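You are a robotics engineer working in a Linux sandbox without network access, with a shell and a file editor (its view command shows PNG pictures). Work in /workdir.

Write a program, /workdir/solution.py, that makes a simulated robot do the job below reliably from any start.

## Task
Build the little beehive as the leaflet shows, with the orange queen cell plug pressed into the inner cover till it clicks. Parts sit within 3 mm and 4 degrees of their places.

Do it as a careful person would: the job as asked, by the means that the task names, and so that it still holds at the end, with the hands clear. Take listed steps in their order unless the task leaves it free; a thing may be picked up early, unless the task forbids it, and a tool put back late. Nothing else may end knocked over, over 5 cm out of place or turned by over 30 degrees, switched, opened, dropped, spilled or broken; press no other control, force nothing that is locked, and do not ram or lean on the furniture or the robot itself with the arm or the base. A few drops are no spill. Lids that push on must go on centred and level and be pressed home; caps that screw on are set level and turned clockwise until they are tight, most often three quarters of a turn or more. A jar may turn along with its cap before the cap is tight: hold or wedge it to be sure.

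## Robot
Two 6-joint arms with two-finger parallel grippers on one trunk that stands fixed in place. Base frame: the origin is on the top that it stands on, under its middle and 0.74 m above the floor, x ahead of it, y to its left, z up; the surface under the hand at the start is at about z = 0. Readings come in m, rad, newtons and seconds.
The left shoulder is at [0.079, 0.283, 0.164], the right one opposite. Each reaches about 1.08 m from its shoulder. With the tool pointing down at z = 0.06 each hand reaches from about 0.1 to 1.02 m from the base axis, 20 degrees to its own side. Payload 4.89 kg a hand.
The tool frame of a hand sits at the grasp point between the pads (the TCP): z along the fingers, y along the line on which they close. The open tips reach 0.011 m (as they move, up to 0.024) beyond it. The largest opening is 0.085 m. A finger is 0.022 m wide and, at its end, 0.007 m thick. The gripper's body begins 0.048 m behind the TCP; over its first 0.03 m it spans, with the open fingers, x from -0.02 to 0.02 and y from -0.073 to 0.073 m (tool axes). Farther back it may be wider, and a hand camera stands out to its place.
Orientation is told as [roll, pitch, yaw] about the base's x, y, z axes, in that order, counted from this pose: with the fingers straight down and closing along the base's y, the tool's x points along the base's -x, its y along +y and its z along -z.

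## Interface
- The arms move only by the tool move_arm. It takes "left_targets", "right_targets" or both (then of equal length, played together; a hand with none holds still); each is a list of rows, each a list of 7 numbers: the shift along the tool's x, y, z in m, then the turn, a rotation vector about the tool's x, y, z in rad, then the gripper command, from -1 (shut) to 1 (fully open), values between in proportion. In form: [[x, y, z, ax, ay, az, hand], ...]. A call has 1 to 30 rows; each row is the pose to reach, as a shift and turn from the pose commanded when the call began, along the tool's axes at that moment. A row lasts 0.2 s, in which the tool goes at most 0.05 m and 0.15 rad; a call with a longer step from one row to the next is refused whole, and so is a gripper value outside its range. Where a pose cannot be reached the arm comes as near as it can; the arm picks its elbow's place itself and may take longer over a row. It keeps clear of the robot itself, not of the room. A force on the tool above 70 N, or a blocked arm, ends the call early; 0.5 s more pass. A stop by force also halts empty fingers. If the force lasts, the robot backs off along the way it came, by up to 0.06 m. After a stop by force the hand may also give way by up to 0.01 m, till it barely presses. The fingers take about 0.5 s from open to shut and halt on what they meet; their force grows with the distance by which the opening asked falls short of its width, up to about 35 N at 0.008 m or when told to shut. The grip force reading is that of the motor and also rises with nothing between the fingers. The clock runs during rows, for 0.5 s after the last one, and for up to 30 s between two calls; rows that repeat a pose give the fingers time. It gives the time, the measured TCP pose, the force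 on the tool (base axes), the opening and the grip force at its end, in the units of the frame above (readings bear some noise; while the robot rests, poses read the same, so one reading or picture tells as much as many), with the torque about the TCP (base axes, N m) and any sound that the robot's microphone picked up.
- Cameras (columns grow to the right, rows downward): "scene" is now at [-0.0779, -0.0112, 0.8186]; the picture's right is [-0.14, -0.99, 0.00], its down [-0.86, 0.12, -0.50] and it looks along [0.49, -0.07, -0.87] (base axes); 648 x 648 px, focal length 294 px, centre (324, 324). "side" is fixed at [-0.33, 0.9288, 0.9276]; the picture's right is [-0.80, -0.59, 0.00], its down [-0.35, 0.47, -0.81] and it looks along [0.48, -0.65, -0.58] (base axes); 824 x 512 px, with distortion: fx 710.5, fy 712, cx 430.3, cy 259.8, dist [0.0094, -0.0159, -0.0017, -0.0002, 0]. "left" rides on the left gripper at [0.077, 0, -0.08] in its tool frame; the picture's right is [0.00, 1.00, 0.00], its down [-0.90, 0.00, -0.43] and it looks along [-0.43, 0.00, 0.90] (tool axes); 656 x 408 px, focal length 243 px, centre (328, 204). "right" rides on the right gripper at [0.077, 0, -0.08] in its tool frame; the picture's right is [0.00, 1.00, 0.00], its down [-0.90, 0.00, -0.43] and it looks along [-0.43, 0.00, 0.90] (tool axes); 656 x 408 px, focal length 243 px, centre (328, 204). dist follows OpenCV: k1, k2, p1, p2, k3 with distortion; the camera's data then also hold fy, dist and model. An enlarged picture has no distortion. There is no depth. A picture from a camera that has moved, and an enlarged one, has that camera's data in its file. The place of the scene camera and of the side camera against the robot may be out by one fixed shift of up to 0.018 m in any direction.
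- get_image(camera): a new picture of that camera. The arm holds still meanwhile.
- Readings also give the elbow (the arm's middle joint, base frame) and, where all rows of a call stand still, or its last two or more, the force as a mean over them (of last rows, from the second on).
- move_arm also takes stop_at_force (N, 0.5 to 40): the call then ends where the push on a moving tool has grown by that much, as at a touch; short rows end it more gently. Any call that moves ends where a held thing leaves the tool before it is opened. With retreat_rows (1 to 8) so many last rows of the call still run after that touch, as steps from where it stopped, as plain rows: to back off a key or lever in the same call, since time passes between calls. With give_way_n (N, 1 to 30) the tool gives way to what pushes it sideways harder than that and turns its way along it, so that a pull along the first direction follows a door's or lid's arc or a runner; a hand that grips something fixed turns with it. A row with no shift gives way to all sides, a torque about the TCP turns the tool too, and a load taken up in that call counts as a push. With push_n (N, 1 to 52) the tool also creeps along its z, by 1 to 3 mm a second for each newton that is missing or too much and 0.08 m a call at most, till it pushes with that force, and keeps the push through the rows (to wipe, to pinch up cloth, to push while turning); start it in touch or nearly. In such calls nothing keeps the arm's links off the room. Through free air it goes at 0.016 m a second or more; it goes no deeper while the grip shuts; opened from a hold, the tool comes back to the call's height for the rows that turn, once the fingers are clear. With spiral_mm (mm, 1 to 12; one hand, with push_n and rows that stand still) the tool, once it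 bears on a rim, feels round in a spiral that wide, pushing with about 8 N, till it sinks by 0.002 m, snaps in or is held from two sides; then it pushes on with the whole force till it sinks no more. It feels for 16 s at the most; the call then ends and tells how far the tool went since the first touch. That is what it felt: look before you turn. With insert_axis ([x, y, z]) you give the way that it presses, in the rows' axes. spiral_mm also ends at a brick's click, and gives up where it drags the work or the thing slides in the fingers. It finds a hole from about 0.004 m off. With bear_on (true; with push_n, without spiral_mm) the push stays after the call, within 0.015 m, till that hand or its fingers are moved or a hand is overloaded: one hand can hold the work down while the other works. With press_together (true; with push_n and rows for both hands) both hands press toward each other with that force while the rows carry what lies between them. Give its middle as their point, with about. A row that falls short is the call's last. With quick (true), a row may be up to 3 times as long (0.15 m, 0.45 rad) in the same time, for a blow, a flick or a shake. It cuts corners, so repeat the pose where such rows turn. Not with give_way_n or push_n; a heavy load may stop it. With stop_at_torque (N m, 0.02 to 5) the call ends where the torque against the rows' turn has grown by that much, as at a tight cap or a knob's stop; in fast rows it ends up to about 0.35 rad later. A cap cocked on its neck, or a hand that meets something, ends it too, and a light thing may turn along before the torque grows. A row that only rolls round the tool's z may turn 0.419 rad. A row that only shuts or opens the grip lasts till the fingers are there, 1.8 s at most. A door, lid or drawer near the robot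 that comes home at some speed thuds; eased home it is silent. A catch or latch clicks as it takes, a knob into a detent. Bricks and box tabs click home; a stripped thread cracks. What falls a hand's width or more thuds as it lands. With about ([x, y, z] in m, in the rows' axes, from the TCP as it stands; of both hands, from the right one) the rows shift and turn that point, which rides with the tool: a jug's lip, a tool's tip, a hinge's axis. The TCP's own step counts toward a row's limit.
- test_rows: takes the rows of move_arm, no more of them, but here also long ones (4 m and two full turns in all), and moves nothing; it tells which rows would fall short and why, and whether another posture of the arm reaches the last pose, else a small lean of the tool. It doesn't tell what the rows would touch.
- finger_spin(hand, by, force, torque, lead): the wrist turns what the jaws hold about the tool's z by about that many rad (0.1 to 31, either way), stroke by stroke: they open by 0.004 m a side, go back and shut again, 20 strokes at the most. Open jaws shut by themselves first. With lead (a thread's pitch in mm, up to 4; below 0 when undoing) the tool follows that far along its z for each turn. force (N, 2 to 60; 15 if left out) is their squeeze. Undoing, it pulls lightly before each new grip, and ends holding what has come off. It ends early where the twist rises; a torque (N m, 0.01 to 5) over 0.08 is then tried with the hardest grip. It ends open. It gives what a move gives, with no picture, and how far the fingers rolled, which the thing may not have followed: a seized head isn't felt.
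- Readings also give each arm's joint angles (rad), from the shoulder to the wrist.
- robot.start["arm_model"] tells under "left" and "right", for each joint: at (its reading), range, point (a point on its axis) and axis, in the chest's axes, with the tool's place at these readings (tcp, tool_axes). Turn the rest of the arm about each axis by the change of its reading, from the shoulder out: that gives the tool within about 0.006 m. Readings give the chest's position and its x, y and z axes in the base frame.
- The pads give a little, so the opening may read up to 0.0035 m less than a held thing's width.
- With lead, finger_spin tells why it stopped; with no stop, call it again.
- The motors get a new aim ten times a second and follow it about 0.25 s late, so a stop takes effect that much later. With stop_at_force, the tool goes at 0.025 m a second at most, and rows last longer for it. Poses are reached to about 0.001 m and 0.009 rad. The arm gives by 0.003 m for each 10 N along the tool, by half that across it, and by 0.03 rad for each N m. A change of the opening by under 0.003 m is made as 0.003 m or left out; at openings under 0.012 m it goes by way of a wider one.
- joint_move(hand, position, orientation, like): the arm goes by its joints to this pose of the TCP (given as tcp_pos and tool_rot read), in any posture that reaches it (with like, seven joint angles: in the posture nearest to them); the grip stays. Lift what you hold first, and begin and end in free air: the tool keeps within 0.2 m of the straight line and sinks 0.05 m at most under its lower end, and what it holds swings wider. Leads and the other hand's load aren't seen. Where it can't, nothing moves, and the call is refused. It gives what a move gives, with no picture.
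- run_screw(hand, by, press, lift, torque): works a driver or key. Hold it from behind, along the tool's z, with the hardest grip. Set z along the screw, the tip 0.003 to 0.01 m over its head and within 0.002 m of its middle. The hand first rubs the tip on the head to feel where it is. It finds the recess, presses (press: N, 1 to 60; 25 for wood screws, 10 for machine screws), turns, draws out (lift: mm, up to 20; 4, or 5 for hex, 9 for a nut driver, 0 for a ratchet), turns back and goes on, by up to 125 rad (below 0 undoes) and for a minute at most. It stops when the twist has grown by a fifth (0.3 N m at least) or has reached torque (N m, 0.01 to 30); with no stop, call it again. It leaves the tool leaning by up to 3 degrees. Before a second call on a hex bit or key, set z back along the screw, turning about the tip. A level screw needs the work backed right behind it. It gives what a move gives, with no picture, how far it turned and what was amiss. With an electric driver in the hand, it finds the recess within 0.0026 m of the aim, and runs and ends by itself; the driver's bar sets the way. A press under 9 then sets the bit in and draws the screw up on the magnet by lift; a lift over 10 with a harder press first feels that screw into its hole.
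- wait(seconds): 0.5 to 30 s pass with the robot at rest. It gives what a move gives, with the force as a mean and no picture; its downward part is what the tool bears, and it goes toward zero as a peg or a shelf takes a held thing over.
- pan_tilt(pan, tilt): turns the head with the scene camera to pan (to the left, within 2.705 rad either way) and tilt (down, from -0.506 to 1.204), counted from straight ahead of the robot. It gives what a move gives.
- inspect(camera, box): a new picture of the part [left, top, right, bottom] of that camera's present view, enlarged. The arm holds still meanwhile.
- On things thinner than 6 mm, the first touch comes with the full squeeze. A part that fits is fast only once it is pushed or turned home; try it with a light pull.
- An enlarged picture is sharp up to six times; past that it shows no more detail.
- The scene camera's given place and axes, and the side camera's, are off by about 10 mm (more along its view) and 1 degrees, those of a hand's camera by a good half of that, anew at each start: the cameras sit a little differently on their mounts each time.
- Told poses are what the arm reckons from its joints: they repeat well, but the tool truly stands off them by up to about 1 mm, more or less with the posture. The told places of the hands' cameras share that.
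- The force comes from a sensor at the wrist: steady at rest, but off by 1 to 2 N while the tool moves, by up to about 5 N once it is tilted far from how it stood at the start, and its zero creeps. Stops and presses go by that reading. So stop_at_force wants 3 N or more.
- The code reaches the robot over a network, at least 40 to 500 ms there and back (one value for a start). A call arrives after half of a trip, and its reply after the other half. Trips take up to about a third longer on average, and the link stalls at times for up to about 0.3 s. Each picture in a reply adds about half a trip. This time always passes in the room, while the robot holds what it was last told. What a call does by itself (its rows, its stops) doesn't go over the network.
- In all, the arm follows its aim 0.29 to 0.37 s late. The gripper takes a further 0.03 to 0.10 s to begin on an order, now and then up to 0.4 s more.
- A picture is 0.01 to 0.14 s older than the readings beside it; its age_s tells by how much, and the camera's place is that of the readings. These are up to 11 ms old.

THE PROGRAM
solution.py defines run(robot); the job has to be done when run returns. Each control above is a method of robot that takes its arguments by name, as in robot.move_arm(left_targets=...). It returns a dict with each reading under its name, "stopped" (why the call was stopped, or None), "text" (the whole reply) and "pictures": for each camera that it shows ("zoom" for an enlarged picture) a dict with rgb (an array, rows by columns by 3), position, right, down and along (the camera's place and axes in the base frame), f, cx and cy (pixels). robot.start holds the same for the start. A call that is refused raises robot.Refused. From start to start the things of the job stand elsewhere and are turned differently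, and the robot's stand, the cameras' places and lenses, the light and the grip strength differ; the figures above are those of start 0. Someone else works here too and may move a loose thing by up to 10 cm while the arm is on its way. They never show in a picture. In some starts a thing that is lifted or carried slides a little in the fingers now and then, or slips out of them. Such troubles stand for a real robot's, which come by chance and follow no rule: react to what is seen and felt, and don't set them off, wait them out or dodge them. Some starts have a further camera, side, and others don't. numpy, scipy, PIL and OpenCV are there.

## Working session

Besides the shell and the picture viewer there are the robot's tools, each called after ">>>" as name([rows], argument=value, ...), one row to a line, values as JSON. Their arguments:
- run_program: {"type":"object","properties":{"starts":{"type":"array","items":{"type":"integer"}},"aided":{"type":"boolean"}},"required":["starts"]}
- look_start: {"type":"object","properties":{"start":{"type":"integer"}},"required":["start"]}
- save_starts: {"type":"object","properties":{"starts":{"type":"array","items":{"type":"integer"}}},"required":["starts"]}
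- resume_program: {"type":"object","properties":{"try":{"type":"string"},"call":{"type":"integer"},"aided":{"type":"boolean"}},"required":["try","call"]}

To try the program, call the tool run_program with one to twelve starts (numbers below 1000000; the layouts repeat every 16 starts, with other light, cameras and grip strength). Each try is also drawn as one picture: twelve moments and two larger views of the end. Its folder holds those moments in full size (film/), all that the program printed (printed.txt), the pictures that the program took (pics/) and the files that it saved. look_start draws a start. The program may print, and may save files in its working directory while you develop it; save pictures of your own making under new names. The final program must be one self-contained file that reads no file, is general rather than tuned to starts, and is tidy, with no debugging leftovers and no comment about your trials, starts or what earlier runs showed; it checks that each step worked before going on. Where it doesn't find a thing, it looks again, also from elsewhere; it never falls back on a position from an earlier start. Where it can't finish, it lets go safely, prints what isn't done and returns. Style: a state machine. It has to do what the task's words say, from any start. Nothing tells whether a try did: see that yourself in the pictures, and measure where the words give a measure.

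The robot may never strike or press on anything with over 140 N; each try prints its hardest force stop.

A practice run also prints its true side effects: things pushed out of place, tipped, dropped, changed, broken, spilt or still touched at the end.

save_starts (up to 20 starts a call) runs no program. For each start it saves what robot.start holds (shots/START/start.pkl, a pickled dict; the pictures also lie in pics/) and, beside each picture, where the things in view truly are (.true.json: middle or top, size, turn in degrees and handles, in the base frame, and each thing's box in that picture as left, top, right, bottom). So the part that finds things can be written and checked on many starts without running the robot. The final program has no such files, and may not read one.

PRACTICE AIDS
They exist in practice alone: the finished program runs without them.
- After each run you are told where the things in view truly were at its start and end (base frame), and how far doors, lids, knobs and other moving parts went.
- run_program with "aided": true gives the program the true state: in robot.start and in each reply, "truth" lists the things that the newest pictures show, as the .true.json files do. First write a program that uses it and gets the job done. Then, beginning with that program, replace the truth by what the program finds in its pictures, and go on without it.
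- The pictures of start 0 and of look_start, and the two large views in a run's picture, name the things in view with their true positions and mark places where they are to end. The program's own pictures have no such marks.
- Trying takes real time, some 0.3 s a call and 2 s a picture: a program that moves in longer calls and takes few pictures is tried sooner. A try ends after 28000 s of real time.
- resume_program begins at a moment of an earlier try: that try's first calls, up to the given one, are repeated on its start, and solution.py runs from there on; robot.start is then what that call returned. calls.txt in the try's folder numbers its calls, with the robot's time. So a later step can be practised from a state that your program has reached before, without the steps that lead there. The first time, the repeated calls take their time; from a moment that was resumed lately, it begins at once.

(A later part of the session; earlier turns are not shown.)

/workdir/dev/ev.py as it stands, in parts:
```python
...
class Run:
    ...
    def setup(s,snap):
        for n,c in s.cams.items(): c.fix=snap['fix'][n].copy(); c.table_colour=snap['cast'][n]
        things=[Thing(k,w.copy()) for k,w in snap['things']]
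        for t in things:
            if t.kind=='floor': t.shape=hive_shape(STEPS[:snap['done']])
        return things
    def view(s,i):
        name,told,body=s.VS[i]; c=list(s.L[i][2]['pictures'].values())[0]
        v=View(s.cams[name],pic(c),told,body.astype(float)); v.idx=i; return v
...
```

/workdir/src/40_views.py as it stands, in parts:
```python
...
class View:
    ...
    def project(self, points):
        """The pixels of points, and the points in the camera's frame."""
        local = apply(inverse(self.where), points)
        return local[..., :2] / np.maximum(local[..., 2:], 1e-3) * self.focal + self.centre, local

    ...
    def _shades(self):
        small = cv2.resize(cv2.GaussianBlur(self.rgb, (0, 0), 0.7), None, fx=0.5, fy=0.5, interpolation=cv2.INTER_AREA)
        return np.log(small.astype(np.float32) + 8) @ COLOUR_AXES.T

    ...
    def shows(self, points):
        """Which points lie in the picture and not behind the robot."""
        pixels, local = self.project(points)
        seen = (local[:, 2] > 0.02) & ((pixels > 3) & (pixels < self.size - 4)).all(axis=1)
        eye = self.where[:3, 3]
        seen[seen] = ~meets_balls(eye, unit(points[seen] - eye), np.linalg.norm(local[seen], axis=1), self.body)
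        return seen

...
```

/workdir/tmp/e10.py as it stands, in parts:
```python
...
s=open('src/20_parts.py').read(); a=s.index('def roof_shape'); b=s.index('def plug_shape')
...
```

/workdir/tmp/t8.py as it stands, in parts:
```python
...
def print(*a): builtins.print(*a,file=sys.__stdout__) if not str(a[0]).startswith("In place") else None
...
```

>>> run_program(starts=[128,129,130,131,132,133,134,135,136,137,138,139], aided=true)

```text
start 128: the program ran to its end; ended at 855 s after 452 calls; force stops 0; side effects: none; picture: runs/014_start128/film.png
truly, at the start (base frame, m): hive floor middle [0.403, 0.01, 0.068], turned 85.0 degrees; blue side board middle [0.204, 0.277, 0.069], turned -104.0 degrees; blue side board middle [0.247, 0.266, 0.069], turned -104.0 degrees; yellow entrance board middle [0.289, 0.256, 0.069], turned -104.0 degrees; white vent board middle [0.332, 0.245, 0.069], turned -104.0 degrees; wax frame middle [0.172, -0.138, 0.058], turned -111.0 degrees; wax frame middle [0.156, -0.181, 0.058], turned -111.0 degrees; wax frame middle [0.139, -0.224, 0.058], turned -111.0 degrees; fondant feeder middle [0.264, -0.376, 0.05], turned -128.0 degrees; inner cover middle [0.502, 0.266, 0.014], turned -91.0 degrees; hive roof middle [0.528, -0.237, 0.034], turned -174.0 degrees; queen cell plug middle [0.559, -0.102, 0.008], turned -126.0 degrees; beehive leaflet middle [0.708, 0.29, 0.133], turned -89.0 degrees; board rack middle [0.268, 0.261, 0.013], turned -104.0 degrees; cell block middle [0.226, -0.03, 0.017], turned -90.0 degrees
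truly, at the end (base frame, m): hive floor middle [0.403, 0.01, 0.068], turned 85.0 degrees; blue side board middle [0.396, 0.108, 0.075], turned -5.0 degrees; blue side board middle [0.381, -0.085, 0.075], turned 175.0 degrees; yellow entrance board middle [0.455, 0.006, 0.075], turned -95.0 degrees; white vent board middle [0.322, 0.016, 0.075], turned 85.0 degrees; wax frame middle [0.387, -0.009, 0.076], turned -94.0 degrees; wax frame middle [0.384, -0.049, 0.076], turned -94.0 degrees; wax frame middle [0.39, 0.031, 0.076], turned -94.0 degrees; fondant feeder middle [0.393, 0.071, 0.076], turned -95.0 degrees; inner cover middle [0.388, 0.011, 0.144], turned 85.0 degrees; hive roof middle [0.388, 0.011, 0.154], turned -95.0 degrees; queen cell plug middle [0.385, -0.029, 0.133], turned -20.0 degrees
Setback: the entrance board has slipped out of the left hand
Setback: the cover has slipped out of the left hand
The hive is built.
calls 452 cpu 107

start 129: the program ran to its end; ended at 692 s after 353 calls; force stops 0; side effects: none; picture: runs/014_start129/film.png
truly, at the start (base frame, m): hive floor middle [0.418, 0.192, 0.068], turned -106.0 degrees; blue side board middle [0.233, 0.495, 0.069], turned -100.0 degrees; blue side board middle [0.276, 0.487, 0.069], turned -100.0 degrees; yellow entrance board middle [0.319, 0.479, 0.069], turned -100.0 degrees; white vent board middle [0.362, 0.471, 0.069], turned -100.0 degrees; wax frame middle [0.176, 0.022, 0.058], turned -82.0 degrees; wax frame middle [0.183, -0.023, 0.058], turned -82.0 degrees; wax frame middle [0.189, -0.069, 0.058], turned -82.0 degrees; fondant feeder middle [0.395, -0.224, 0.05], turned 29.0 degrees; inner cover middle [0.495, 0.456, 0.014], turned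 -89.0 degrees; hive roof middle [0.567, -0.122, 0.034], turned 84.0 degrees; queen cell plug middle [0.111, 0.175, 0.008], turned -99.0 degrees; board rack middle [0.298, 0.483, 0.013], turned -100.0 degrees; beehive leaflet middle [0.707, 0.495, 0.133], turned -85.0 degrees; cell block middle [0.226, 0.17, 0.017], turned -90.0 degrees; frame rack middle [0.183, -0.023, 0.011], turned -82.0 degrees
truly, at the end (base frame, m): hive floor middle [0.418, 0.192, 0.068], turned -106.0 degrees; blue side board middle [0.406, 0.095, 0.075], turned -16.0 degrees; blue side board middle [0.459, 0.281, 0.075], turned 164.0 degrees; yellow entrance board middle [0.368, 0.207, 0.075], turned -106.0 degrees; white vent board middle [0.496, 0.17, 0.075], turned -106.0 degrees; wax frame middle [0.437, 0.208, 0.076], turned -106.0 degrees; wax frame middle [0.45, 0.246, 0.076], turned -106.0 degrees; wax frame middle [0.426, 0.17, 0.076], turned -106.0 degrees; inner cover middle [0.432, 0.188, 0.144], turned -106.0 degrees; hive roof middle [0.432, 0.189, 0.154], turned 74.0 degrees; queen cell plug middle [0.443, 0.226, 0.133], turned 34.0 degrees
The hive is built.
calls 353 cpu 81

start 130: the program ran to its end; ended at 769 s after 358 calls; force stops 0; side effects: none; picture: runs/014_start130/film.png
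truly, at the start (base frame, m): hive floor middle [0.389, 0.011, 0.068], turned -84.0 degrees; blue side board middle [0.213, 0.293, 0.069], turned -92.0 degrees; blue side board middle [0.257, 0.291, 0.069], turned -92.0 degrees; yellow entrance board middle [0.301, 0.289, 0.069], turned -92.0 degrees; white vent board middle [0.345, 0.287, 0.069], turned -92.0 degrees; wax frame middle [0.214, -0.199, 0.058], turned -96.0 degrees; wax frame middle [0.208, -0.244, 0.058], turned -96.0 degrees; wax frame middle [0.203, -0.29, 0.058], turned -96.0 degrees; fondant feeder middle [0.197, -0.42, 0.05], turned 167.0 degrees; inner cover middle [0.494, 0.328, 0.014], turned -97.0 degrees; hive roof middle [0.536, -0.285, 0.034], turned -109.0 degrees; queen cell plug middle [0.223, 0.108, 0.008], turned 127.0 degrees; beehive leaflet middle [0.701, 0.299, 0.133], turned -90.0 degrees
truly, at the end (base frame, m): hive floor middle [0.389, 0.011, 0.068], turned -84.0 degrees; blue side board middle [0.415, -0.084, 0.075], turned 6.0 degrees; blue side board middle [0.394, 0.109, 0.075], turned -174.0 degrees; yellow entrance board middle [0.337, 0.006, 0.075], turned 96.0 degrees; white vent board middle [0.471, 0.02, 0.075], turned 96.0 degrees; wax frame middle [0.398, 0.073, 0.076], turned -84.0 degrees; wax frame middle [0.402, 0.033, 0.076], turned 96.0 degrees; wax frame middle [0.405, -0.006, 0.076], turned -84.0 degrees; fondant feeder middle [0.41, -0.047, 0.076], turned 96.0 degrees; inner cover middle [0.404, 0.013, 0.144], turned -84.0 degrees; hive roof middle [0.404, 0.014, 0.154], turned -84.0 degrees; queen cell plug middle [0.4, 0.053, 0.133], turned 55.0 degrees
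The hive is built.
calls 358 cpu 70

start 131: the program ran to its end; ended at 592 s after 348 calls; force stops 0; side effects: none; picture: runs/014_start131/film.png
truly, at the start (base frame, m): hive floor middle [0.425, -0.006, 0.068], turned -90.0 degrees; blue side board middle [0.175, 0.299, 0.069], turned -108.0 degrees; blue side board middle [0.216, 0.286, 0.069], turned -108.0 degrees; yellow entrance board middle [0.258, 0.272, 0.069], turned -108.0 degrees; white vent board middle [0.3, 0.258, 0.069], turned -108.0 degrees; wax frame middle [0.239, -0.201, 0.058], turned -110.0 degrees; wax frame middle [0.223, -0.245, 0.058], turned -110.0 degrees; wax frame middle [0.207, -0.288, 0.058], turned -110.0 degrees; fondant feeder middle [0.401, -0.334, 0.05], turned 20.0 degrees; inner cover middle [0.464, 0.293, 0.014], turned 73.0 degrees; hive roof middle [0.586, -0.287, 0.034], turned -89.0 degrees; queen cell plug middle [0.251, 0.038, 0.008], turned -68.0 degrees; board rack middle [0.237, 0.279, 0.013], turned -108.0 degrees; beehive leaflet middle [0.702, 0.285, 0.133], turned -89.0 degrees; cell block middle [0.226, -0.03, 0.017], turned -90.0 degrees
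truly, at the end (base frame, m): hive floor middle [0.425, -0.006, 0.068], turned -90.0 degrees; blue side board middle [0.439, -0.103, 0.075], turned 0.0 degrees; blue side board middle [0.44, 0.09, 0.075], turned 180.0 degrees; yellow entrance board middle [0.373, -0.005, 0.075], turned 90.0 degrees; white vent board middle [0.507, -0.006, 0.075], turned 90.0 degrees; wax frame middle [0.44, 0.054, 0.076], turned -91.0 degrees; wax frame middle [0.441, 0.014, 0.076], turned -90.0 degrees; wax frame middle [0.439, -0.026, 0.076], turned 90.0 degrees; fondant feeder middle [0.44, -0.066, 0.076], turned 90.0 degrees; inner cover middle [0.439, -0.006, 0.144], turned -90.0 degrees; hive roof middle [0.44, -0.006, 0.154], turned 90.0 degrees; queen cell plug middle [0.439, 0.034, 0.133], turned 17.0 degrees
The hive is built.
calls 348 cpu 68

start 132: the program ran to its end; ended at 590 s after 343 calls; force stops 0; side effects: none; picture: runs/014_start132/film.png
truly, at the start (base frame, m): hive floor middle [0.406, 0.01, 0.068], turned -85.0 degrees; blue side board middle [0.148, 0.231, 0.069], turned -75.0 degrees; blue side board middle [0.19, 0.243, 0.069], turned -75.0 degrees; yellow entrance board middle [0.226, 0.253, 0.069], turned -75.0 degrees; white vent board middle [0.267, 0.265, 0.069], turned -75.0 degrees; wax frame middle [0.311, -0.166, 0.058], turned -113.0 degrees; wax frame middle [0.294, -0.209, 0.058], turned -113.0 degrees; wax frame middle [0.276, -0.251, 0.058], turned -113.0 degrees; fondant feeder middle [0.285, -0.445, 0.05], turned -167.0 degrees; inner cover middle [0.412, 0.324, 0.014], turned -82.0 degrees; hive roof middle [0.569, -0.273, 0.034], turned -101.0 degrees; queen cell plug middle [0.189, 0.083, 0.008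], turned -149.0 degrees; board rack middle [0.204, 0.246, 0.013], turned -75.0 degrees; hand brush middle [0.74, -0.42, 0.039], turned -82.0 degrees; cell block middle [0.226, -0.03, 0.017], turned -90.0 degrees; beehive leaflet middle [0.71, 0.346, 0.133], turned -94.0 degrees
truly, at the end (base frame, m): hive floor middle [0.406, 0.01, 0.068], turned -85.0 degrees; blue side board middle [0.412, 0.107, 0.075], turned 5.0 degrees; blue side board middle [0.43, -0.085, 0.075], turned 5.0 degrees; yellow entrance board middle [0.355, 0.005, 0.075], turned -85.0 degrees; white vent board middle [0.488, 0.017, 0.075], turned -85.0 degrees; wax frame middle [0.423, -0.009, 0.076], turned -85.0 degrees; wax frame middle [0.416, 0.071, 0.076], turned -85.0 degrees; wax frame middle [0.419, 0.031, 0.076], turned -85.0 degrees; fondant feeder middle [0.426, -0.049, 0.076], turned -85.0 degrees; inner cover middle [0.421, 0.011, 0.144], turned -85.0 degrees; hive roof middle [0.42, 0.012, 0.154], turned -84.0 degrees; queen cell plug middle [0.417, 0.05, 0.133], turned 25.0 degrees
The hive is built.
calls 343 cpu 77

start 133: the program ran to its end; ended at 595 s after 348 calls; force stops 0; side effects: none; picture: runs/014_start133/film.png
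truly, at the start (base frame, m): hive floor middle [0.401, 0.017, 0.068], turned 97.0 degrees; blue side board middle [0.167, 0.237, 0.069], turned -67.0 degrees; blue side board middle [0.2, 0.251, 0.069], turned -67.0 degrees; yellow entrance board middle [0.241, 0.268, 0.069], turned -67.0 degrees; white vent board middle [0.281, 0.286, 0.069], turned -67.0 degrees; wax frame middle [0.213, -0.191, 0.058], turned -86.0 degrees; wax frame middle [0.216, -0.237, 0.058], turned -86.0 degrees; wax frame middle [0.219, -0.283, 0.058], turned -86.0 degrees; fondant feeder middle [0.349, -0.402, 0.05], turned -64.0 degrees; inner cover middle [0.455, 0.283, 0.014], turned -103.0 degrees; hive roof middle [0.554, -0.281, 0.034], turned -79.0 degrees; queen cell plug middle [0.117, 0.059, 0.008], turned 30.0 degrees; board rack middle [0.221, 0.26, 0.013], turned -67.0 degrees; beehive leaflet middle [0.706, 0.251, 0.133], turned -91.0 degrees; cell block middle [0.226, -0.03, 0.017], turned -90.0 degrees
truly, at the end (base frame, m): hive floor middle [0.401, 0.017, 0.068], turned 97.0 degrees; blue side board middle [0.374, 0.111, 0.075], turned 7.0 degrees; blue side board middle [0.399, -0.081, 0.075], turned 7.0 degrees; yellow entrance board middle [0.454, 0.023, 0.075], turned -83.0 degrees; white vent board middle [0.321, 0.007, 0.075], turned -83.0 degrees; wax frame middle [0.389, -0.005, 0.076], turned -83.0 degrees; wax frame middle [0.394, -0.045, 0.076], turned -83.0 degrees; wax frame middle [0.385, 0.035, 0.076], turned -83.0 degrees; fondant feeder middle [0.379, 0.074, 0.076], turned -82.0 degrees; inner cover middle [0.387, 0.014, 0.144], turned 97.0 degrees; hive roof middle [0.386, 0.015, 0.154], turned 97.0 degrees; queen cell plug middle [0.391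, -0.025, 0.133], turned -62.0 degrees
The hive is built.
calls 348 cpu 72

start 134: the program ran to its end; ended at 691 s after 352 calls; force stops 0; side effects: none; picture: runs/014_start134/film.png
truly, at the start (base frame, m): hive floor middle [0.444, -0.094, 0.068], turned 114.0 degrees; blue side board middle [0.203, 0.198, 0.069], turned -92.0 degrees; blue side board middle [0.247, 0.197, 0.069], turned -92.0 degrees; yellow entrance board middle [0.291, 0.195, 0.069], turned -92.0 degrees; white vent board middle [0.335, 0.193, 0.069], turned -92.0 degrees; wax frame middle [0.284, -0.282, 0.058], turned -84.0 degrees; wax frame middle [0.289, -0.328, 0.058], turned -84.0 degrees; wax frame middle [0.293, -0.374, 0.058], turned -84.0 degrees; fondant feeder middle [0.314, -0.519, 0.05], turned 61.0 degrees; inner cover middle [0.487, 0.229, 0.014], turned -97.0 degrees; hive roof middle [0.553, -0.492, 0.034], turned -97.0 degrees; queen cell plug middle [0.165, -0.253, 0.008], turned -111.0 degrees; beehive leaflet middle [0.703, 0.174, 0.133], turned -91.0 degrees; frame rack middle [0.289, -0.328, 0.011], turned -84.0 degrees; hand brush middle [0.74, -0.52, 0.039], turned -82.0 degrees; board rack middle [0.269, 0.196, 0.013], turned -92.0 degrees
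truly, at the end (base frame, m): hive floor middle [0.444, -0.094, 0.068], turned 114.0 degrees; blue side board middle [0.391, -0.012, 0.075], turned 25.0 degrees; blue side board middle [0.471, -0.189, 0.075], turned 25.0 degrees; yellow entrance board middle [0.491, -0.073, 0.075], turned -65.0 degrees; white vent board middle [0.37, -0.128, 0.075], turned -65.0 degrees; wax frame middle [0.456, -0.155, 0.076], turned -65.0 degrees; wax frame middle [0.439, -0.119, 0.076], turned -66.0 degrees; wax frame middle [0.422, -0.083, 0.076], turned -66.0 degrees; fondant feeder middle [0.406, -0.046, 0.076], turned 115.0 degrees; inner cover middle [0.43, -0.101, 0.144], turned 114.0 degrees; hive roof middle [0.43, -0.1, 0.154], turned 114.0 degrees; queen cell plug middle [0.447, -0.138, 0.133], turned 23.0 degrees
The hive is built.
calls 352 cpu 73

start 135: the program ran to its end; ended at 714 s after 420 calls; force stops 0; side effects: none; picture: runs/014_start135/film.png
truly, at the start (base frame, m): hive floor middle [0.438, -0.132, 0.068], turned -92.0 degrees; blue side board middle [0.193, 0.096, 0.069], turned -91.0 degrees; blue side board middle [0.237, 0.096, 0.069], turned -91.0 degrees; yellow entrance board middle [0.281, 0.095, 0.069], turned -91.0 degrees; white vent board middle [0.325, 0.094, 0.069], turned -91.0 degrees; wax frame middle [0.308, -0.312, 0.058], turned -117.0 degrees; wax frame middle [0.287, -0.353, 0.058], turned -117.0 degrees; wax frame middle [0.267, -0.394, 0.058], turned -117.0 degrees; fondant feeder middle [0.178, -0.535, 0.05], turned -18.0 degrees; inner cover middle [0.468, 0.191, 0.014], turned -91.0 degrees; hive roof middle [0.49, -0.468, 0.034], turned 87.0 degrees; queen cell plug middle [0.229,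 -0.209, 0.008], turned 157.0 degrees; hand brush middle [0.74, -0.52, 0.039], turned -82.0 degrees; beehive leaflet middle [0.693, 0.216, 0.133], turned -92.0 degrees
truly, at the end (base frame, m): hive floor middle [0.438, -0.132, 0.068], turned -92.0 degrees; blue side board middle [0.449, -0.229, 0.075], turned -2.0 degrees; blue side board middle [0.456, -0.036, 0.075], turned -2.0 degrees; yellow entrance board middle [0.386, -0.13, 0.075], turned -92.0 degrees; white vent board middle [0.519, -0.135, 0.075], turned -92.0 degrees; wax frame middle [0.456, -0.073, 0.076], turned -92.0 degrees; wax frame middle [0.454, -0.113, 0.076], turned -92.0 degrees; wax frame middle [0.452, -0.153, 0.076], turned -92.0 degrees; fondant feeder middle [0.451, -0.192, 0.076], turned -92.0 degrees; inner cover middle [0.453, -0.133, 0.144], turned -92.0 degrees; hive roof middle [0.453, -0.133, 0.154], turned -92.0 degrees; queen cell plug middle [0.454, -0.093, 0.133], turned 41.0 degrees
Setback: the cover has slipped out of the left hand
Setback: the roof is not where it was
The hive is built.
calls 420 cpu 92

start 136: the program ran to its end; ended at 568 s after 346 calls; force stops 0; side effects: none; picture: runs/014_start136/film.png
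truly, at the start (base frame, m): hive floor middle [0.421, -0.133, 0.068], turned -91.0 degrees; blue side board middle [0.136, 0.041, 0.069], turned -78.0 degrees; blue side board middle [0.179, 0.05, 0.069], turned -78.0 degrees; yellow entrance board middle [0.222, 0.059, 0.069], turned -78.0 degrees; white vent board middle [0.265, 0.068, 0.069], turned -78.0 degrees; wax frame middle [0.292, -0.389, 0.058], turned -112.0 degrees; wax frame middle [0.276, -0.432, 0.058], turned -112.0 degrees; wax frame middle [0.259, -0.474, 0.058], turned -112.0 degrees; fondant feeder middle [0.127, -0.563, 0.05], turned -106.0 degrees; inner cover middle [0.436, 0.157, 0.014], turned -93.0 degrees; hive roof middle [0.522, -0.402, 0.034], turned 8.0 degrees; queen cell plug middle [0.288, -0.294, 0.008], turned 103.0 degrees; beehive leaflet middle [0.713, 0.114, 0.133], turned -89.0 degrees; hand brush middle [0.74, -0.57, 0.039], turned -82.0 degrees
truly, at the end (base frame, m): hive floor middle [0.421, -0.133, 0.068], turned -91.0 degrees; blue side board middle [0.434, -0.231, 0.075], turned -1.0 degrees; blue side board middle [0.438, -0.036, 0.075], turned -1.0 degrees; yellow entrance board middle [0.369, -0.132, 0.075], turned -91.0 degrees; white vent board middle [0.503, -0.135, 0.075], turned -91.0 degrees; wax frame middle [0.437, -0.073, 0.076], turned -91.0 degrees; wax frame middle [0.436, -0.114, 0.076], turned -91.0 degrees; wax frame middle [0.435, -0.153, 0.076], turned -91.0 degrees; fondant feeder middle [0.434, -0.193, 0.076], turned -91.0 degrees; inner cover middle [0.436, -0.133, 0.144], turned -91.0 degrees; hive roof middle [0.436, -0.132, 0.154], turned 89.0 degrees; queen cell plug middle [0.436, -0.093, 0.133], turned 17.0 degrees
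The hive is built.
calls 346 cpu 69

start 137: the program ran to its end; ended at 787 s after 410 calls; force stops 0; side effects: none; picture: runs/014_start137/film.png
truly, at the start (base frame, m): hive floor middle [0.414, -0.035, 0.068], turned -178.0 degrees; blue side board middle [0.178, 0.187, 0.069], turned -58.0 degrees; blue side board middle [0.216, 0.21, 0.069], turned -58.0 degrees; yellow entrance board middle [0.253, 0.233, 0.069], turned -58.0 degrees; white vent board middle [0.29, 0.256, 0.069], turned -58.0 degrees; wax frame middle [0.208, -0.145, 0.019], turned 87.0 degrees; wax frame middle [0.205, -0.17, 0.04], turned 87.0 degrees; wax frame middle [0.256, -0.245, 0.041], turned -81.0 degrees; fondant feeder middle [0.253, -0.416, 0.05], turned 106.0 degrees; inner cover middle [0.475, 0.313, 0.014], turned -98.0 degrees; hive roof middle [0.548, -0.346, 0.034], turned -64.0 degrees; queen cell plug middle [0.136, 0.018, 0.008], turned -174.0 degrees; beehive leaflet middle [0.687, 0.3, 0.133], turned -90.0 degrees; hand brush middle [0.74, -0.42, 0.039], turned -82.0 degrees; frame rack middle [0.203, -0.233, 0.011], turned -93.0 degrees
truly, at the end (base frame, m): hive floor middle [0.414, -0.035, 0.068], turned -178.0 degrees; blue side board middle [0.317, -0.052, 0.075], turned -88.0 degrees; blue side board middle [0.51, -0.047, 0.075], turned -88.0 degrees; yellow entrance board middle [0.411, 0.017, 0.075], turned 2.0 degrees; white vent board middle [0.416, -0.118, 0.075], turned 2.0 degrees; wax frame middle [0.394, -0.051, 0.076], turned -178.0 degrees; wax frame middle [0.433, -0.05, 0.076], turned -178.0 degrees; wax frame middle [0.473, -0.049, 0.076], turned -178.0 degrees; fondant feeder middle [0.354, -0.052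, 0.076], turned -178.0 degrees; inner cover middle [0.414, -0.05, 0.144], turned -179.0 degrees; hive roof middle [0.415, -0.051, 0.154], turned 1.0 degrees; queen cell plug middle [0.454, -0.049, 0.133], turned 47.0 degrees
The hive is built.
calls 410 cpu 116

start 138: the program ran to its end; ended at 615 s after 353 calls; force stops 0; side effects: none; picture: runs/014_start138/film.png
truly, at the start (base frame, m): hive floor middle [0.403, -0.132, 0.068], turned 173.0 degrees; blue side board middle [0.122, 0.094, 0.069], turned -58.0 degrees; blue side board middle [0.16, 0.117, 0.069], turned -58.0 degrees; yellow entrance board middle [0.197, 0.14, 0.069], turned -58.0 degrees; white vent board middle [0.235, 0.163, 0.069], turned -58.0 degrees; wax frame middle [0.336, -0.323, 0.058], turned -92.0 degrees; wax frame middle [0.335, -0.369, 0.058], turned -92.0 degrees; wax frame middle [0.334, -0.415, 0.058], turned -92.0 degrees; fondant feeder middle [0.332, -0.533, 0.05], turned -42.0 degrees; inner cover middle [0.44, 0.238, 0.014], turned -122.0 degrees; hive roof middle [0.54, -0.425, 0.034], turned 87.0 degrees; queen cell plug middle [0.192, -0.192, 0.008], turned -26.0 degrees; beehive leaflet middle [0.717, 0.199, 0.133], turned -92.0 degrees; hand brush middle [0.74, -0.52, 0.039], turned -82.0 degrees; frame rack middle [0.335, -0.369, 0.011], turned -92.0 degrees
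truly, at the end (base frame, m): hive floor middle [0.403, -0.132, 0.068], turned 173.0 degrees; blue side board middle [0.497, -0.158, 0.075], turned -97.0 degrees; blue side board middle [0.305, -0.136, 0.075], turned -97.0 degrees; yellow entrance board middle [0.409, -0.081, 0.075], turned -7.0 degrees; white vent board middle [0.393, -0.214, 0.075], turned -7.0 degrees; wax frame middle [0.46, -0.155, 0.076], turned -7.0 degrees; wax frame middle [0.421, -0.15, 0.076], turned -7.0 degrees; wax frame middle [0.381, -0.145, 0.076], turned -7.0 degrees; fondant feeder middle [0.341, -0.141, 0.076], turned 173.0 degrees; inner cover middle [0.401, -0.147, 0.144], turned 173.0 degrees; hive roof middle [0.402, -0.148, 0.154], turned 173.0 degrees; queen cell plug middle [0.44, -0.152, 0.133], turned 27.0 degrees
The hive is built.
calls 353 cpu 77

start 139: the program ran to its end; ended at 843 s after 408 calls; force stops 0; side effects: none; picture: runs/014_start139/film.png
truly, at the start (base frame, m): hive floor middle [0.426, -0.196, 0.068], turned -78.0 degrees; blue side board middle [0.206, 0.097, 0.069], turned -106.0 degrees; blue side board middle [0.249, 0.085, 0.069], turned -106.0 degrees; yellow entrance board middle [0.291, 0.073, 0.069], turned -106.0 degrees; white vent board middle [0.333, 0.06, 0.069], turned -106.0 degrees; wax frame middle [0.303, -0.432, 0.058], turned -125.0 degrees; wax frame middle [0.277, -0.47, 0.058], turned -125.0 degrees; wax frame middle [0.251, -0.507, 0.058], turned -125.0 degrees; fondant feeder middle [0.2, -0.634, 0.05], turned -101.0 degrees; inner cover middle [0.484, 0.105, 0.014], turned -99.0 degrees; hive roof middle [0.529, -0.518, 0.034], turned -118.0 degrees; queen cell plug middle [0.243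, -0.321, 0.008], turned 92.0 degrees; beehive leaflet middle [0.709, -0.053, 0.133], turned -87.0 degrees; board rack middle [0.27, 0.079, 0.013], turned -106.0 degrees
truly, at the end (base frame, m): hive floor middle [0.426, -0.196, 0.068], turned -78.0 degrees; blue side board middle [0.461, -0.288, 0.075], turned -168.0 degrees; blue side board middle [0.421, -0.098, 0.075], turned 12.0 degrees; yellow entrance board middle [0.375, -0.206, 0.075], turned -78.0 degrees; white vent board middle [0.506, -0.18, 0.075], turned -78.0 degrees; wax frame middle [0.429, -0.134, 0.076], turned -79.0 degrees; wax frame middle [0.437, -0.173, 0.076], turned -78.0 degrees; wax frame middle [0.444, -0.213, 0.076], turned -79.0 degrees; fondant feeder middle [0.453, -0.252, 0.076], turned -78.0 degrees; inner cover middle [0.439, -0.193, 0.144], turned -78.0 degrees; hive roof middle [0.441, -0.193, 0.154], turned -78.0 degrees; queen cell plug middle [0.431, -0.154, 0.133], turned 46.0 degrees
Setback: the white vent board is not to be seen
The hive is built.
calls 408 cpu 202
```

```bash
cd /workdir; export OMP_NUM_THREADS=1; for s in 128 135 137 139; do echo "== $s"; python dev/ev.py runs/014_start$s tr; done; python dev/ev.py runs/014_start129 ev 7 7;  python dev/ev.py runs/014_start135 ev 10 10; python dev/ev.py runs/014_start139 ev 0 0
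```

```text
== 128

[1] choose:88 choose:88<side board left cost 0.3 flaw 0.0 w 8> reach:88(16.2s) grasp:97 lift:101 carry:102 align:103 lower:108 release:110 check:112
[3] choose:142 choose:142<entrance board left cost 0.2 flaw 0.0 w 8> reach:142 grasp:149 lift:153 carry:154<!! the entrance board has slipped out of the left hand> recover:155(4.6s) choose:165<entrance board right cost 2.5 flaw 1.0 w 8> reach:165 grasp:173 lift:177 carry:178(4.8s) align:183 lower:188 release:190 check:192
[7] choose:270 choose:270<feeder right cost 0.7 flaw 0.3 w 22> reach:270 grasp:275 lift:279 carry:280 align:281 carry:285 offer:285(3.0s) take_over:293<feeder left cost 5.0 flaw 1.0 w 30> reach:293 grasp:299 carry:305 offer:305 take_over:312<feeder right cost 0.8 flaw 0.0 w 22> reach:312 grasp:318 carry:324 align:327 lower:332 release:334 check:336
[8] choose:340 choose:340<cover left cost 0.3 flaw 0.0 w 22> reach:340 grasp:348 lift:352<!! the cover has slipped out of the left hand> recover:353(2.2s) choose:365<cover left cost 0.3 flaw 0.0 w 22> reach:365 grasp:372 lift:376 carry:377 align:380 lower:385 release:386 check:388
== 135

[7] choose:242 choose:242<feeder right cost 6.2 flaw 2.2 w 22> reach:242(3.5s) choose:248<feeder right cost 6.3 flaw 2.2 w 22> reach:248 grasp:254 lift:258 carry:259 offer:259(1.7s) take_over:268<feeder left cost 1.0 flaw 0.0 w 22> reach:268 grasp:274 carry:280 align:283 lower:288 release:290 check:292
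[8] choose:296 choose:296<cover left cost 0.2 flaw 0.0 w 22> reach:296 grasp:300 lift:304<!! the cover has slipped out of the left hand> recover:305(2.4s) choose:317<cover left cost 0.2 flaw 0.0 w 22> reach:317 grasp:322 lift:326 carry:327 align:328 lower:333 release:334 check:336
[10] press:365 choose:373<roof right cost 0.3 flaw 0.0 w 18> reach:373(3.2s)<!! the roof is not where it was> recover:380(1.8s) choose:391<roof right cost 0.3 flaw 0.0 w 18> reach:391(3.4s) grasp:398 lift:402 carry:403 align:407 lower:412 release:413 check:415
== 137

[4] choose:157 choose:157(7.7s)<frame right cost 7.4 flaw 2.9 w 12> reach:157 grasp:164 lift:168 carry:169 offer:169(2.4s) take_over:176<frame left cost 0.5 flaw 0.2 w 22> reach:176 grasp:181 carry:187 align:190 lower:195 release:197 check:199
[5] choose:203 choose:203(8.2s)<frame right cost 7.4 flaw 2.9 w 12> reach:203 grasp:208 lift:212 carry:213 offer:213 take_over:221<frame left cost 0.3 flaw 0.0 w 22> reach:221 grasp:227 carry:233 align:238 lower:243 release:245 check:247
[6] choose:251 choose:251(7.6s)<frame right cost 7.4 flaw 2.9 w 12> reach:251(1.6s) grasp:258 lift:262 carry:263 offer:263 take_over:271<frame left cost 0.5 flaw 0.0 w 22> reach:271 grasp:276 carry:282 align:286 lower:291 release:293 check:295
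== 139

[0] get_bearings:1(139.6s) choose:104<!! the white vent board is not to be seen> recover:104(6.4s) choose:115<vent board left cost 0.2 flaw 0.0 w 8> reach:115 grasp:121 lift:125 carry:126 align:127 lower:132 release:134 check:136
[9] choose:338 choose:338<plug left cost 3.1 flaw 0.4 w 22> reach:338(1.7s) grasp:345 lift:349 carry:350(11.6s) align:353 lower:358 release:359 check:361 choose:365
37 251 feeder slr  err [ 1.2  -0.72 -0.78  0.2   0.54] was [ 0.1 -1.   0.4 -0.2  0.6] e0.81 c0.88 s5.04
38 261 feeder slr  err [ 0.77 -0.45 -0.2   0.16 -0.56] was [ 1.7 -0.4 -1.   0.1 -0.8] e0.83 c0.90 s4.66
41 270 feeder slr  err [ 0.79 -0.13 -0.21  0.66  0.02] was [ 1.1 -0.3  0.2  0.7  0.3] e0.91 c0.77 s2.75
58 379 roof slr FAILED err [ 1.15 -1.16 -0.49  0.34  0.22] was [ 1.2 -1.2 -0.5  0.3  0.2] e0.60 c0.91 s3.75
60 390 stock sslr cpu 0.8 5
61 397 roof slr  err [ 0.31 -0.26  1.52  0.59  0.42] was [ 1.9 -1.5 -1.3  0.4  0.4] e0.71 c0.91 s3.92
62 410 roof slr  err [-0.08  0.25  1.01 -0.15  0.37] was [ 0.1  0.7  1.4 -0.1  0.1] e0.85 c0.93 s3.52
65 418 roof slr  err [-0.    0.31  0.6  -0.24  0.13] was [-0.6  0.1  1.3 -0.1  0.3] e0.80 c0.95 s3.93
1 58 stock lllllrrrrrsslr cpu 28.3 11
2 65 stock lllllrrrrrsslrrr cpu 18.3 11
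3 73 stock lllllrrrrrsslrrrrr cpu 17.0 11
4 79 stock lllllrrrrrsslrrrrrrr cpu 19.0 11
5 85 stock lllllrrrrrsslrrrrrrrrr cpu 21.8 10
6 96 stock lllllrrrrrsslrrrrrrrrrrr cpu 25.6 9
8 114 stock sslr cpu 5.6 13
9 120 vent board slr  err [-0.45  0.55 -0.78  0.08  0.19] was [ 1.   0.6 -2.9  0.2  0.2] e0.78 c0.19 s4.21
10 130 vent board slr  err [ 1.05 -0.31 -0.52 -0.14  0.23] was [ 1.1 -0.4 -0.2 -0.   0.1] e0.80 c0.33 s4.23
13 139 vent board slr  err [ 0.01 -0.09 -0.51 -0.13  0.06] was [ 0.6  0.  -0.7 -0.4  0.1] e0.82 c0.29 s3.42
```

```bash
cd /workdir; export OMP_NUM_THREADS=1; python dev/ev.py runs/014_start139 all 0 0 | head -90; python dev/evshow.py runs/014_start135 58 150 500
```

```text
0 58 hive lllllrrrrrsslr  [ 0.05 -0.1  -0.02 -0.34  0.01]
1 58 stock lllllrrrrrsslr cpu 28.3 11
     leaflet [ 2.87 -1.44 -0.5  -0.01  0.02] e0.65 c0.31 s6.17
     roof [-0.07 -0.51  0.91  0.46  0.19] e0.81 c0.31 s14.89
     side board [ 0.74 -0.19 -0.45  0.15  1.13] e0.79 c0.45 s6.20
     side board [-1.15 -0.8  -0.59  0.04  0.11] e0.83 c0.33 s5.79
     entrance board [-0.65 -0.81 -0.32 -0.09  0.35] e0.71 c0.15 s11.11
     cover [-1.06  0.65 -0.    0.33  0.11] e0.78 c0.58 s12.02
     frame [ 0.48 -0.6   0.17  0.48  0.67] e0.75 c0.45 s19.66
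     frame [ 0.28 -0.33 -0.07  0.38  0.72] e0.78 c0.33 s10.01
     frame [-0.08 -1.61  0.01  0.34  1.09] e0.72 c0.30 s9.25
     plug [-0.55 -0.67  0.69  0.   -0.17] e0.77 c0.45 s16.60
2 65 stock lllllrrrrrsslrrr cpu 18.3 11
     leaflet [ 2.89 -1.44 -0.5  -0.02  0.02] e0.65 c0.31 s6.25
     roof [-0.38 -0.36  1.14  0.45  0.2 ] e0.80 c0.17 s16.45
     side board [ 0.74 -0.19 -0.45  0.15  1.13] e0.79 c0.45 s6.20
     side board [-1.15 -0.8  -0.58  0.04  0.11] e0.83 c0.33 s5.79
     cover [-1.06  0.65 -0.    0.33  0.11] e0.78 c0.58 s12.02
     frame [ 0.45 -0.6   0.12  0.41  0.6 ] e0.75 c0.40 s22.47
     frame [ 0.27 -0.21 -0.08  0.36  0.6 ] e0.78 c0.29 s11.42
     frame [-0.08 -1.39  0.07  0.44  1.  ] e0.71 c0.26 s9.85
     plug [-0.82 -0.92 -0.02  0.   -2.39] e0.78 c0.34 s19.68
     entrance board [-0.65 -0.81 -0.32 -0.09  0.35] e0.71 c0.15 s11.11
3 73 stock lllllrrrrrsslrrrrr cpu 17.0 11
     leaflet [ 3.22 -1.51 -0.5  -0.09  0.02] e0.64 c0.27 s6.86
     roof [-0.35 -0.19  1.25  0.45  0.19] e0.80 c0.12 s17.63
     side board [ 0.74 -0.19 -0.45  0.15  1.13] e0.79 c0.45 s6.20
     side board [-1.12 -0.79 -0.57  0.05  0.13] e0.82 c0.29 s6.05
     cover [-1.16  0.67  0.43  0.32  0.13] e0.79 c0.54 s13.10
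     frame [ 0.42 -0.54  0.2   0.38  0.64] e0.75 c0.38 s23.62
     frame [ 0.22 -0.14 -0.02  0.36  0.63] e0.78 c0.25 s12.65
     frame [-0.11 -1.22  0.05  0.39  0.79] e0.71 c0.24 s10.76
     plug [-0.89 -0.92 -0.04  0.   -2.17] e0.78 c0.34 s19.70
     entrance board [-0.68 -0.81 -0.16 -0.06  0.32] e0.70 c0.13 s12.14
4 79 stock lllllrrrrrsslrrrrrrr cpu 19.0 11
     leaflet [ 3.23 -1.51 -0.5  -0.09  0.02] e0.63 c0.26 s7.18
     roof [-0.46 -0.11  1.36  0.44  0.18] e0.80 c0.05 s19.38
     side board [ 0.69 -0.2  -0.28  0.14  1.11] e0.78 c0.38 s6.63
     side board [-1.26 -0.86 -0.58 -0.01  0.09] e0.81 c0.26 s6.43
     cover [-1.16  0.67  0.43  0.32  0.13] e0.79 c0.54 s13.10
     frame [ 0.41 -0.54  0.12  0.36  0.54] e0.75 c0.36 s25.67
     frame [ 0.16 -0.21 -0.11  0.31  0.65] e0.78 c0.21 s14.41
     frame [-0.15 -1.19  0.    0.31  0.6 ] e0.71 c0.21 s11.58
     plug [-0.92 -0.88  0.15  0.   -1.98] e0.78 c0.34 s20.33
     entrance board [-0.75 -0.86 -0.15 -0.08  0.29] e0.69 c0.13 s12.55
5 85 stock lllllrrrrrsslrrrrrrrrr cpu 21.8 10
     leaflet [ 3.22 -1.51 -0.5  -0.09  0.02] e0.63 c0.26 s7.18
     roof [-0.36 -0.2   1.22  0.44  0.17] e0.80 c0.00 s20.21
     side board [ 0.7  -0.2  -0.28  0.14  1.11] e0.78 c0.38 s6.63
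     side board [-1.26 -0.86 -0.58 -0.01  0.09] e0.81 c0.26 s6.43
     cover [-1.16  0.67  0.43  0.32  0.13] e0.79 c0.54 s13.10
     frame [ 0.39 -0.34  0.2   0.27  0.44] e0.75 c0.32 s29.06
     frame [0.14 0.01 0.01 0.25 0.51] e0.79 c0.17 s16.50
     plug [-0.81 -0.54  0.5   0.   -0.82] e0.78 c0.27 s23.00
     entrance board [-0.75 -0.87 -0.15 -0.08  0.29] e0.69 c0.13 s12.55
6 96 stock lllllrrrrrsslrrrrrrrrrrr cpu 25.6 9
     leaflet [ 3.22 -1.51 -0.49 -0.09  0.02] e0.63 c0.26 s7.18
     roof [-0.36 -0.21  1.2   0.44  0.15] e0.79 c-0.06 s22.26
     side board [ 0.7  -0.2  -0.29  0.14  1.12] e0.78 c0.38 s6.63
     side board [-1.26 -0.86 -0.58 -0.01  0.09] e0.81 c0.26 s6.43
     cover [-1.16  0.67  0.43  0.32  0.13] e0.79 c0.54 s13.10
     frame [ 0.42 -0.39  0.21  0.29  0.47] e0.75 c0.27 s33.33
     frame [ 0.11 -0.07  0.05  0.24  0.59] e0.80 c0.13 s19.76
     entrance board [-0.75 -0.87 -0.15 -0.08  0.29] e0.69 c0.13 s12.55
7 114 hive sslr  [ 0.2  -0.23 -0.02 -0.49  0.01]
8 114 stock sslr cpu 5.6 13
     leaflet None e0.80 c0.64 s1.07
     roof [ 0.3  -1.13 -0.13  0.53  0.11] e0.90 c0.56 s3.59
     side board [ 1.41  0.07 -2.13  0.34  1.46] e0.90 c0.90 s3.54
     side board [-0.41 -0.51 -2.28  0.17  0.05] e0.91 c0.90 s3.21
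     cover [-0.56  1.   -0.39  0.3   0.4 ] e0.87 c0.95 s2.47
     frame [ 0.67 -0.32 -0.73  0.1   0.45] e0.79 c0.59 s8.11
     frame [ 0.45 -0.97 -1.22  0.35  0.37] e0.76 c0.46 s7.09
     entrance board [ 0.34 -0.44 -2.56  0.35  0.6 ] e0.85 c0.95 s4.13
     feeder [ 0.26 -1.33 -0.04  0.08  1.12] e0.85 c0.66 s4.91
     vent board [ 1.01  0.62 -2.92  0.21  0.21] e0.78 c0.30 s3.99
     frame [-0.53 -1.96 -0.74  0.25  1.14] e0.75 c0.50 s6.25
     plug [-0.54 -1.26 -0.77  0.   -2.11] e0.78 c0.58 s6.08
9 120 vent board slr  err [-0.45  0.55 -0.78  0.08  0.19] was [ 1.   0.6 -2.9  0.2  0.2] e0.78 c0.19 s4.21
10 130 vent board slr  err [ 1.05 -0.31 -0.52 -0.14  0.23] was [ 1.1 -0.4 -0.2 -0.   0.1] e0.80 c0.33 s4.23
11 130 hive slr  [ 0.3  -0.36 -0.02 -0.33  0.01]
12 139 hive slr  [ 0.11 -0.27 -0.02 -0.25  0.01]
13 139 vent board slr  err [ 0.01 -0.09 -0.51 -0.13  0.06] was [ 0.6  0.  -0.7 -0.4  0.1] e0.82 c0.29 s3.42
```

View /workdir/tmp/a.png

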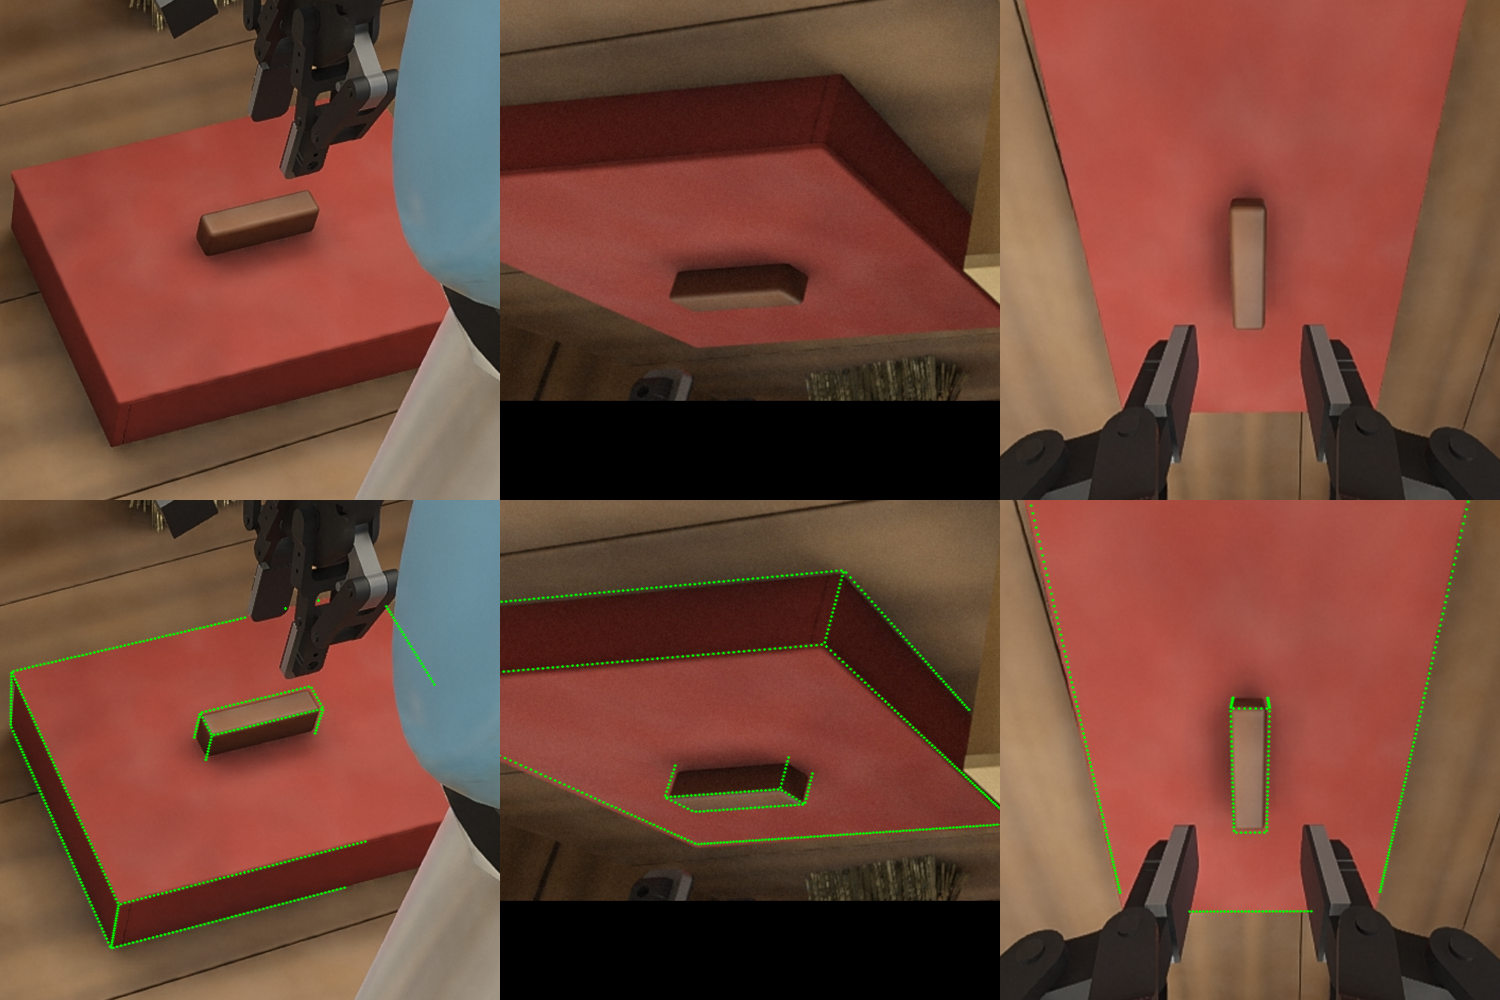

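```bash
cd /workdir; export OMP_NUM_THREADS=1; cat > tmp/q3.py <<'E'
exec(open('/workdir/dev/ev.py').read().split("if __name__")[0])
spots = np.array(list(itertools.product(np.arange(0.05, 0.75, 0.015), np.arange(-0.6, 0.6, 0.015), [0])))
def samp(v):
    p=(v.project(spots[v.shows(spots)])[0]/2).astype(int); return v._shades()[p[:,1],p[:,0]]
def est(s):
    m=np.abs((s-np.median(s,axis=0))*(0.2,1,2)).sum(axis=1); return np.median(s[m<np.percentile(m,60)],axis=0)
for run in sorted(glob.glob('runs/01[34]_start*')):
    r=Run(run); e=r.EV[0]; r.setup(e['after']); out=run[5:]
    for cam in ('left','right'):
        V=[r.view(i) for i in e['views'] if r.VS[i][0]==cam][:5]
        S=np.vstack([samp(v) for v in V]); each=np.array([est(samp(v)) for v in V])
        out+=f'  {cam[0]} pooled-first {est(S)-r.cams[cam].table_colour} sd {each.std(axis=0)}'
    print(out)
E
python tmp/q3.py
```

```text
013_start113  l pooled-first [ 0.1   0.01 -0.  ] sd [0.03 0.01 0.  ]  r pooled-first [-0.03  0.    0.  ] sd [0.04 0.01 0.  ]
013_start115  l pooled-first [ 0.05 -0.    0.01] sd [0.06 0.01 0.  ]  r pooled-first [ 0.03 -0.02 -0.  ] sd [0.05 0.02 0.01]
013_start116  l pooled-first [-0.09  0.03  0.01] sd [0.02 0.01 0.  ]  r pooled-first [ 0.21 -0.03  0.01] sd [0.04 0.02 0.  ]
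013_start117  l pooled-first [ 0.04 -0.01  0.  ] sd [0.07 0.02 0.01]  r pooled-first [ 0.12 -0.04 -0.  ] sd [0.04 0.02 0.  ]
013_start119  l pooled-first [ 0.17 -0.    0.  ] sd [0.08 0.02 0.  ]  r pooled-first [ 0.1  -0.04 -0.01] sd [0.04 0.02 0.  ]
013_start121  l pooled-first [0.12 0.02 0.  ] sd [0.05 0.02 0.01]  r pooled-first [ 0.01 -0.03 -0.  ] sd [0.04 0.02 0.  ]
013_start122  l pooled-first [ 0.11 -0.02  0.  ] sd [0.05 0.02 0.  ]  r pooled-first [ 0.09 -0.04 -0.01] sd [0.05 0.01 0.  ]
013_start123  l pooled-first [ 0.18 -0.02  0.  ] sd [0.05 0.02 0.01]  r pooled-first [ 0.03 -0.03 -0.  ] sd [0.05 0.02 0.01]
013_start124  l pooled-first [ 0.15 -0.03 -0.  ] sd [0.05 0.01 0.  ]  r pooled-first [ 0.26 -0.05 -0.  ] sd [0.04 0.02 0.  ]
013_start125  l pooled-first [-0.07  0.02 -0.  ] sd [0.07 0.02 0.01]  r pooled-first [ 0.02 -0.03  0.01] sd [0.04 0.01 0.  ]
013_start126  l pooled-first [ 0.21 -0.03 -0.  ] sd [0.08 0.02 0.  ]  r pooled-first [ 0.2  -0.03  0.  ] sd [0.03 0.02 0.  ]
013_start127  l pooled-first [ 0.09 -0.01  0.  ] sd [0.05 0.02 0.01]  r pooled-first [ 0.08 -0.03 -0.01] sd [0.02 0.02 0.01]
014_start128  l pooled-first [0.11 0.   0.  ] sd [0.09 0.01 0.01]  r pooled-first [ 0.07 -0.    0.  ] sd [0.05 0.01 0.  ]
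014_start129  l pooled-first [ 0.    0.01 -0.  ] sd [0.03 0.01 0.  ]  r pooled-first [ 0.02 -0.01  0.  ] sd [0.09 0.02 0.  ]
014_start130  l pooled-first [ 0.04 -0.04 -0.01] sd [0.06 0.02 0.  ]  r pooled-first [ 0.04 -0.03 -0.  ] sd [0.03 0.01 0.  ]
014_start131  l pooled-first [-0.02  0.01 -0.  ] sd [0.09 0.02 0.  ]  r pooled-first [ 0.13 -0.01 -0.  ] sd [0.06 0.01 0.  ]
014_start132  l pooled-first [-0.06  0.03  0.01] sd [0.06 0.01 0.01]  r pooled-first [ 0.1  -0.05 -0.  ] sd [0.08 0.01 0.01]
014_start133  l pooled-first [0.08 0.   0.  ] sd [0.06 0.01 0.01]  r pooled-first [ 0.08 -0.03 -0.01] sd [0.08 0.02 0.01]
014_start134  l pooled-first [ 0.06 -0.02  0.  ] sd [0.05 0.01 0.  ]  r pooled-first [ 0.15 -0.04 -0.  ] sd [0.03 0.01 0.  ]
014_start135  l pooled-first [ 0.11 -0.02 -0.  ] sd [0.05 0.02 0.01]  r pooled-first [ 0.1  -0.04 -0.01] sd [0.04 0.02 0.  ]
014_start136  l pooled-first [ 0.16 -0.05 -0.  ] sd [0.06 0.04 0.01]  r pooled-first [ 0.03 -0.09 -0.01] sd [0.06 0.04 0.01]
014_start137  l pooled-first [ 0.15 -0.01 -0.  ] sd [0.08 0.02 0.  ]  r pooled-first [ 0.17 -0.03 -0.  ] sd [0.05 0.01 0.  ]
014_start138  l pooled-first [ 0.03 -0.02 -0.  ] sd [0.06 0.01 0.  ]  r pooled-first [ 0.17 -0.06 -0.  ] sd [0.05 0.02 0.01]
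014_start139  l pooled-first [ 0.2  -0.02 -0.  ] sd [0.04 0.02 0.01]  r pooled-first [-0.03 -0.32  0.59] sd [0.07 0.02 0.01]
```

```bash
cd /workdir; grep -l -i "swatch" tmp/*.py dev/*.py | xargs ls -lt | head; grep -l "roof_shape" tmp/*.py dev/*.py | xargs ls -lt | head
```

```text
-rw-r--r-- 1 agent agent 1460 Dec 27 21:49 tmp/s3.py
-rw-r--r-- 1 agent agent 1203 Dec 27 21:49 tmp/s2.py
-rw-r--r-- 1 agent agent 606 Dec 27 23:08 tmp/e10.py
```

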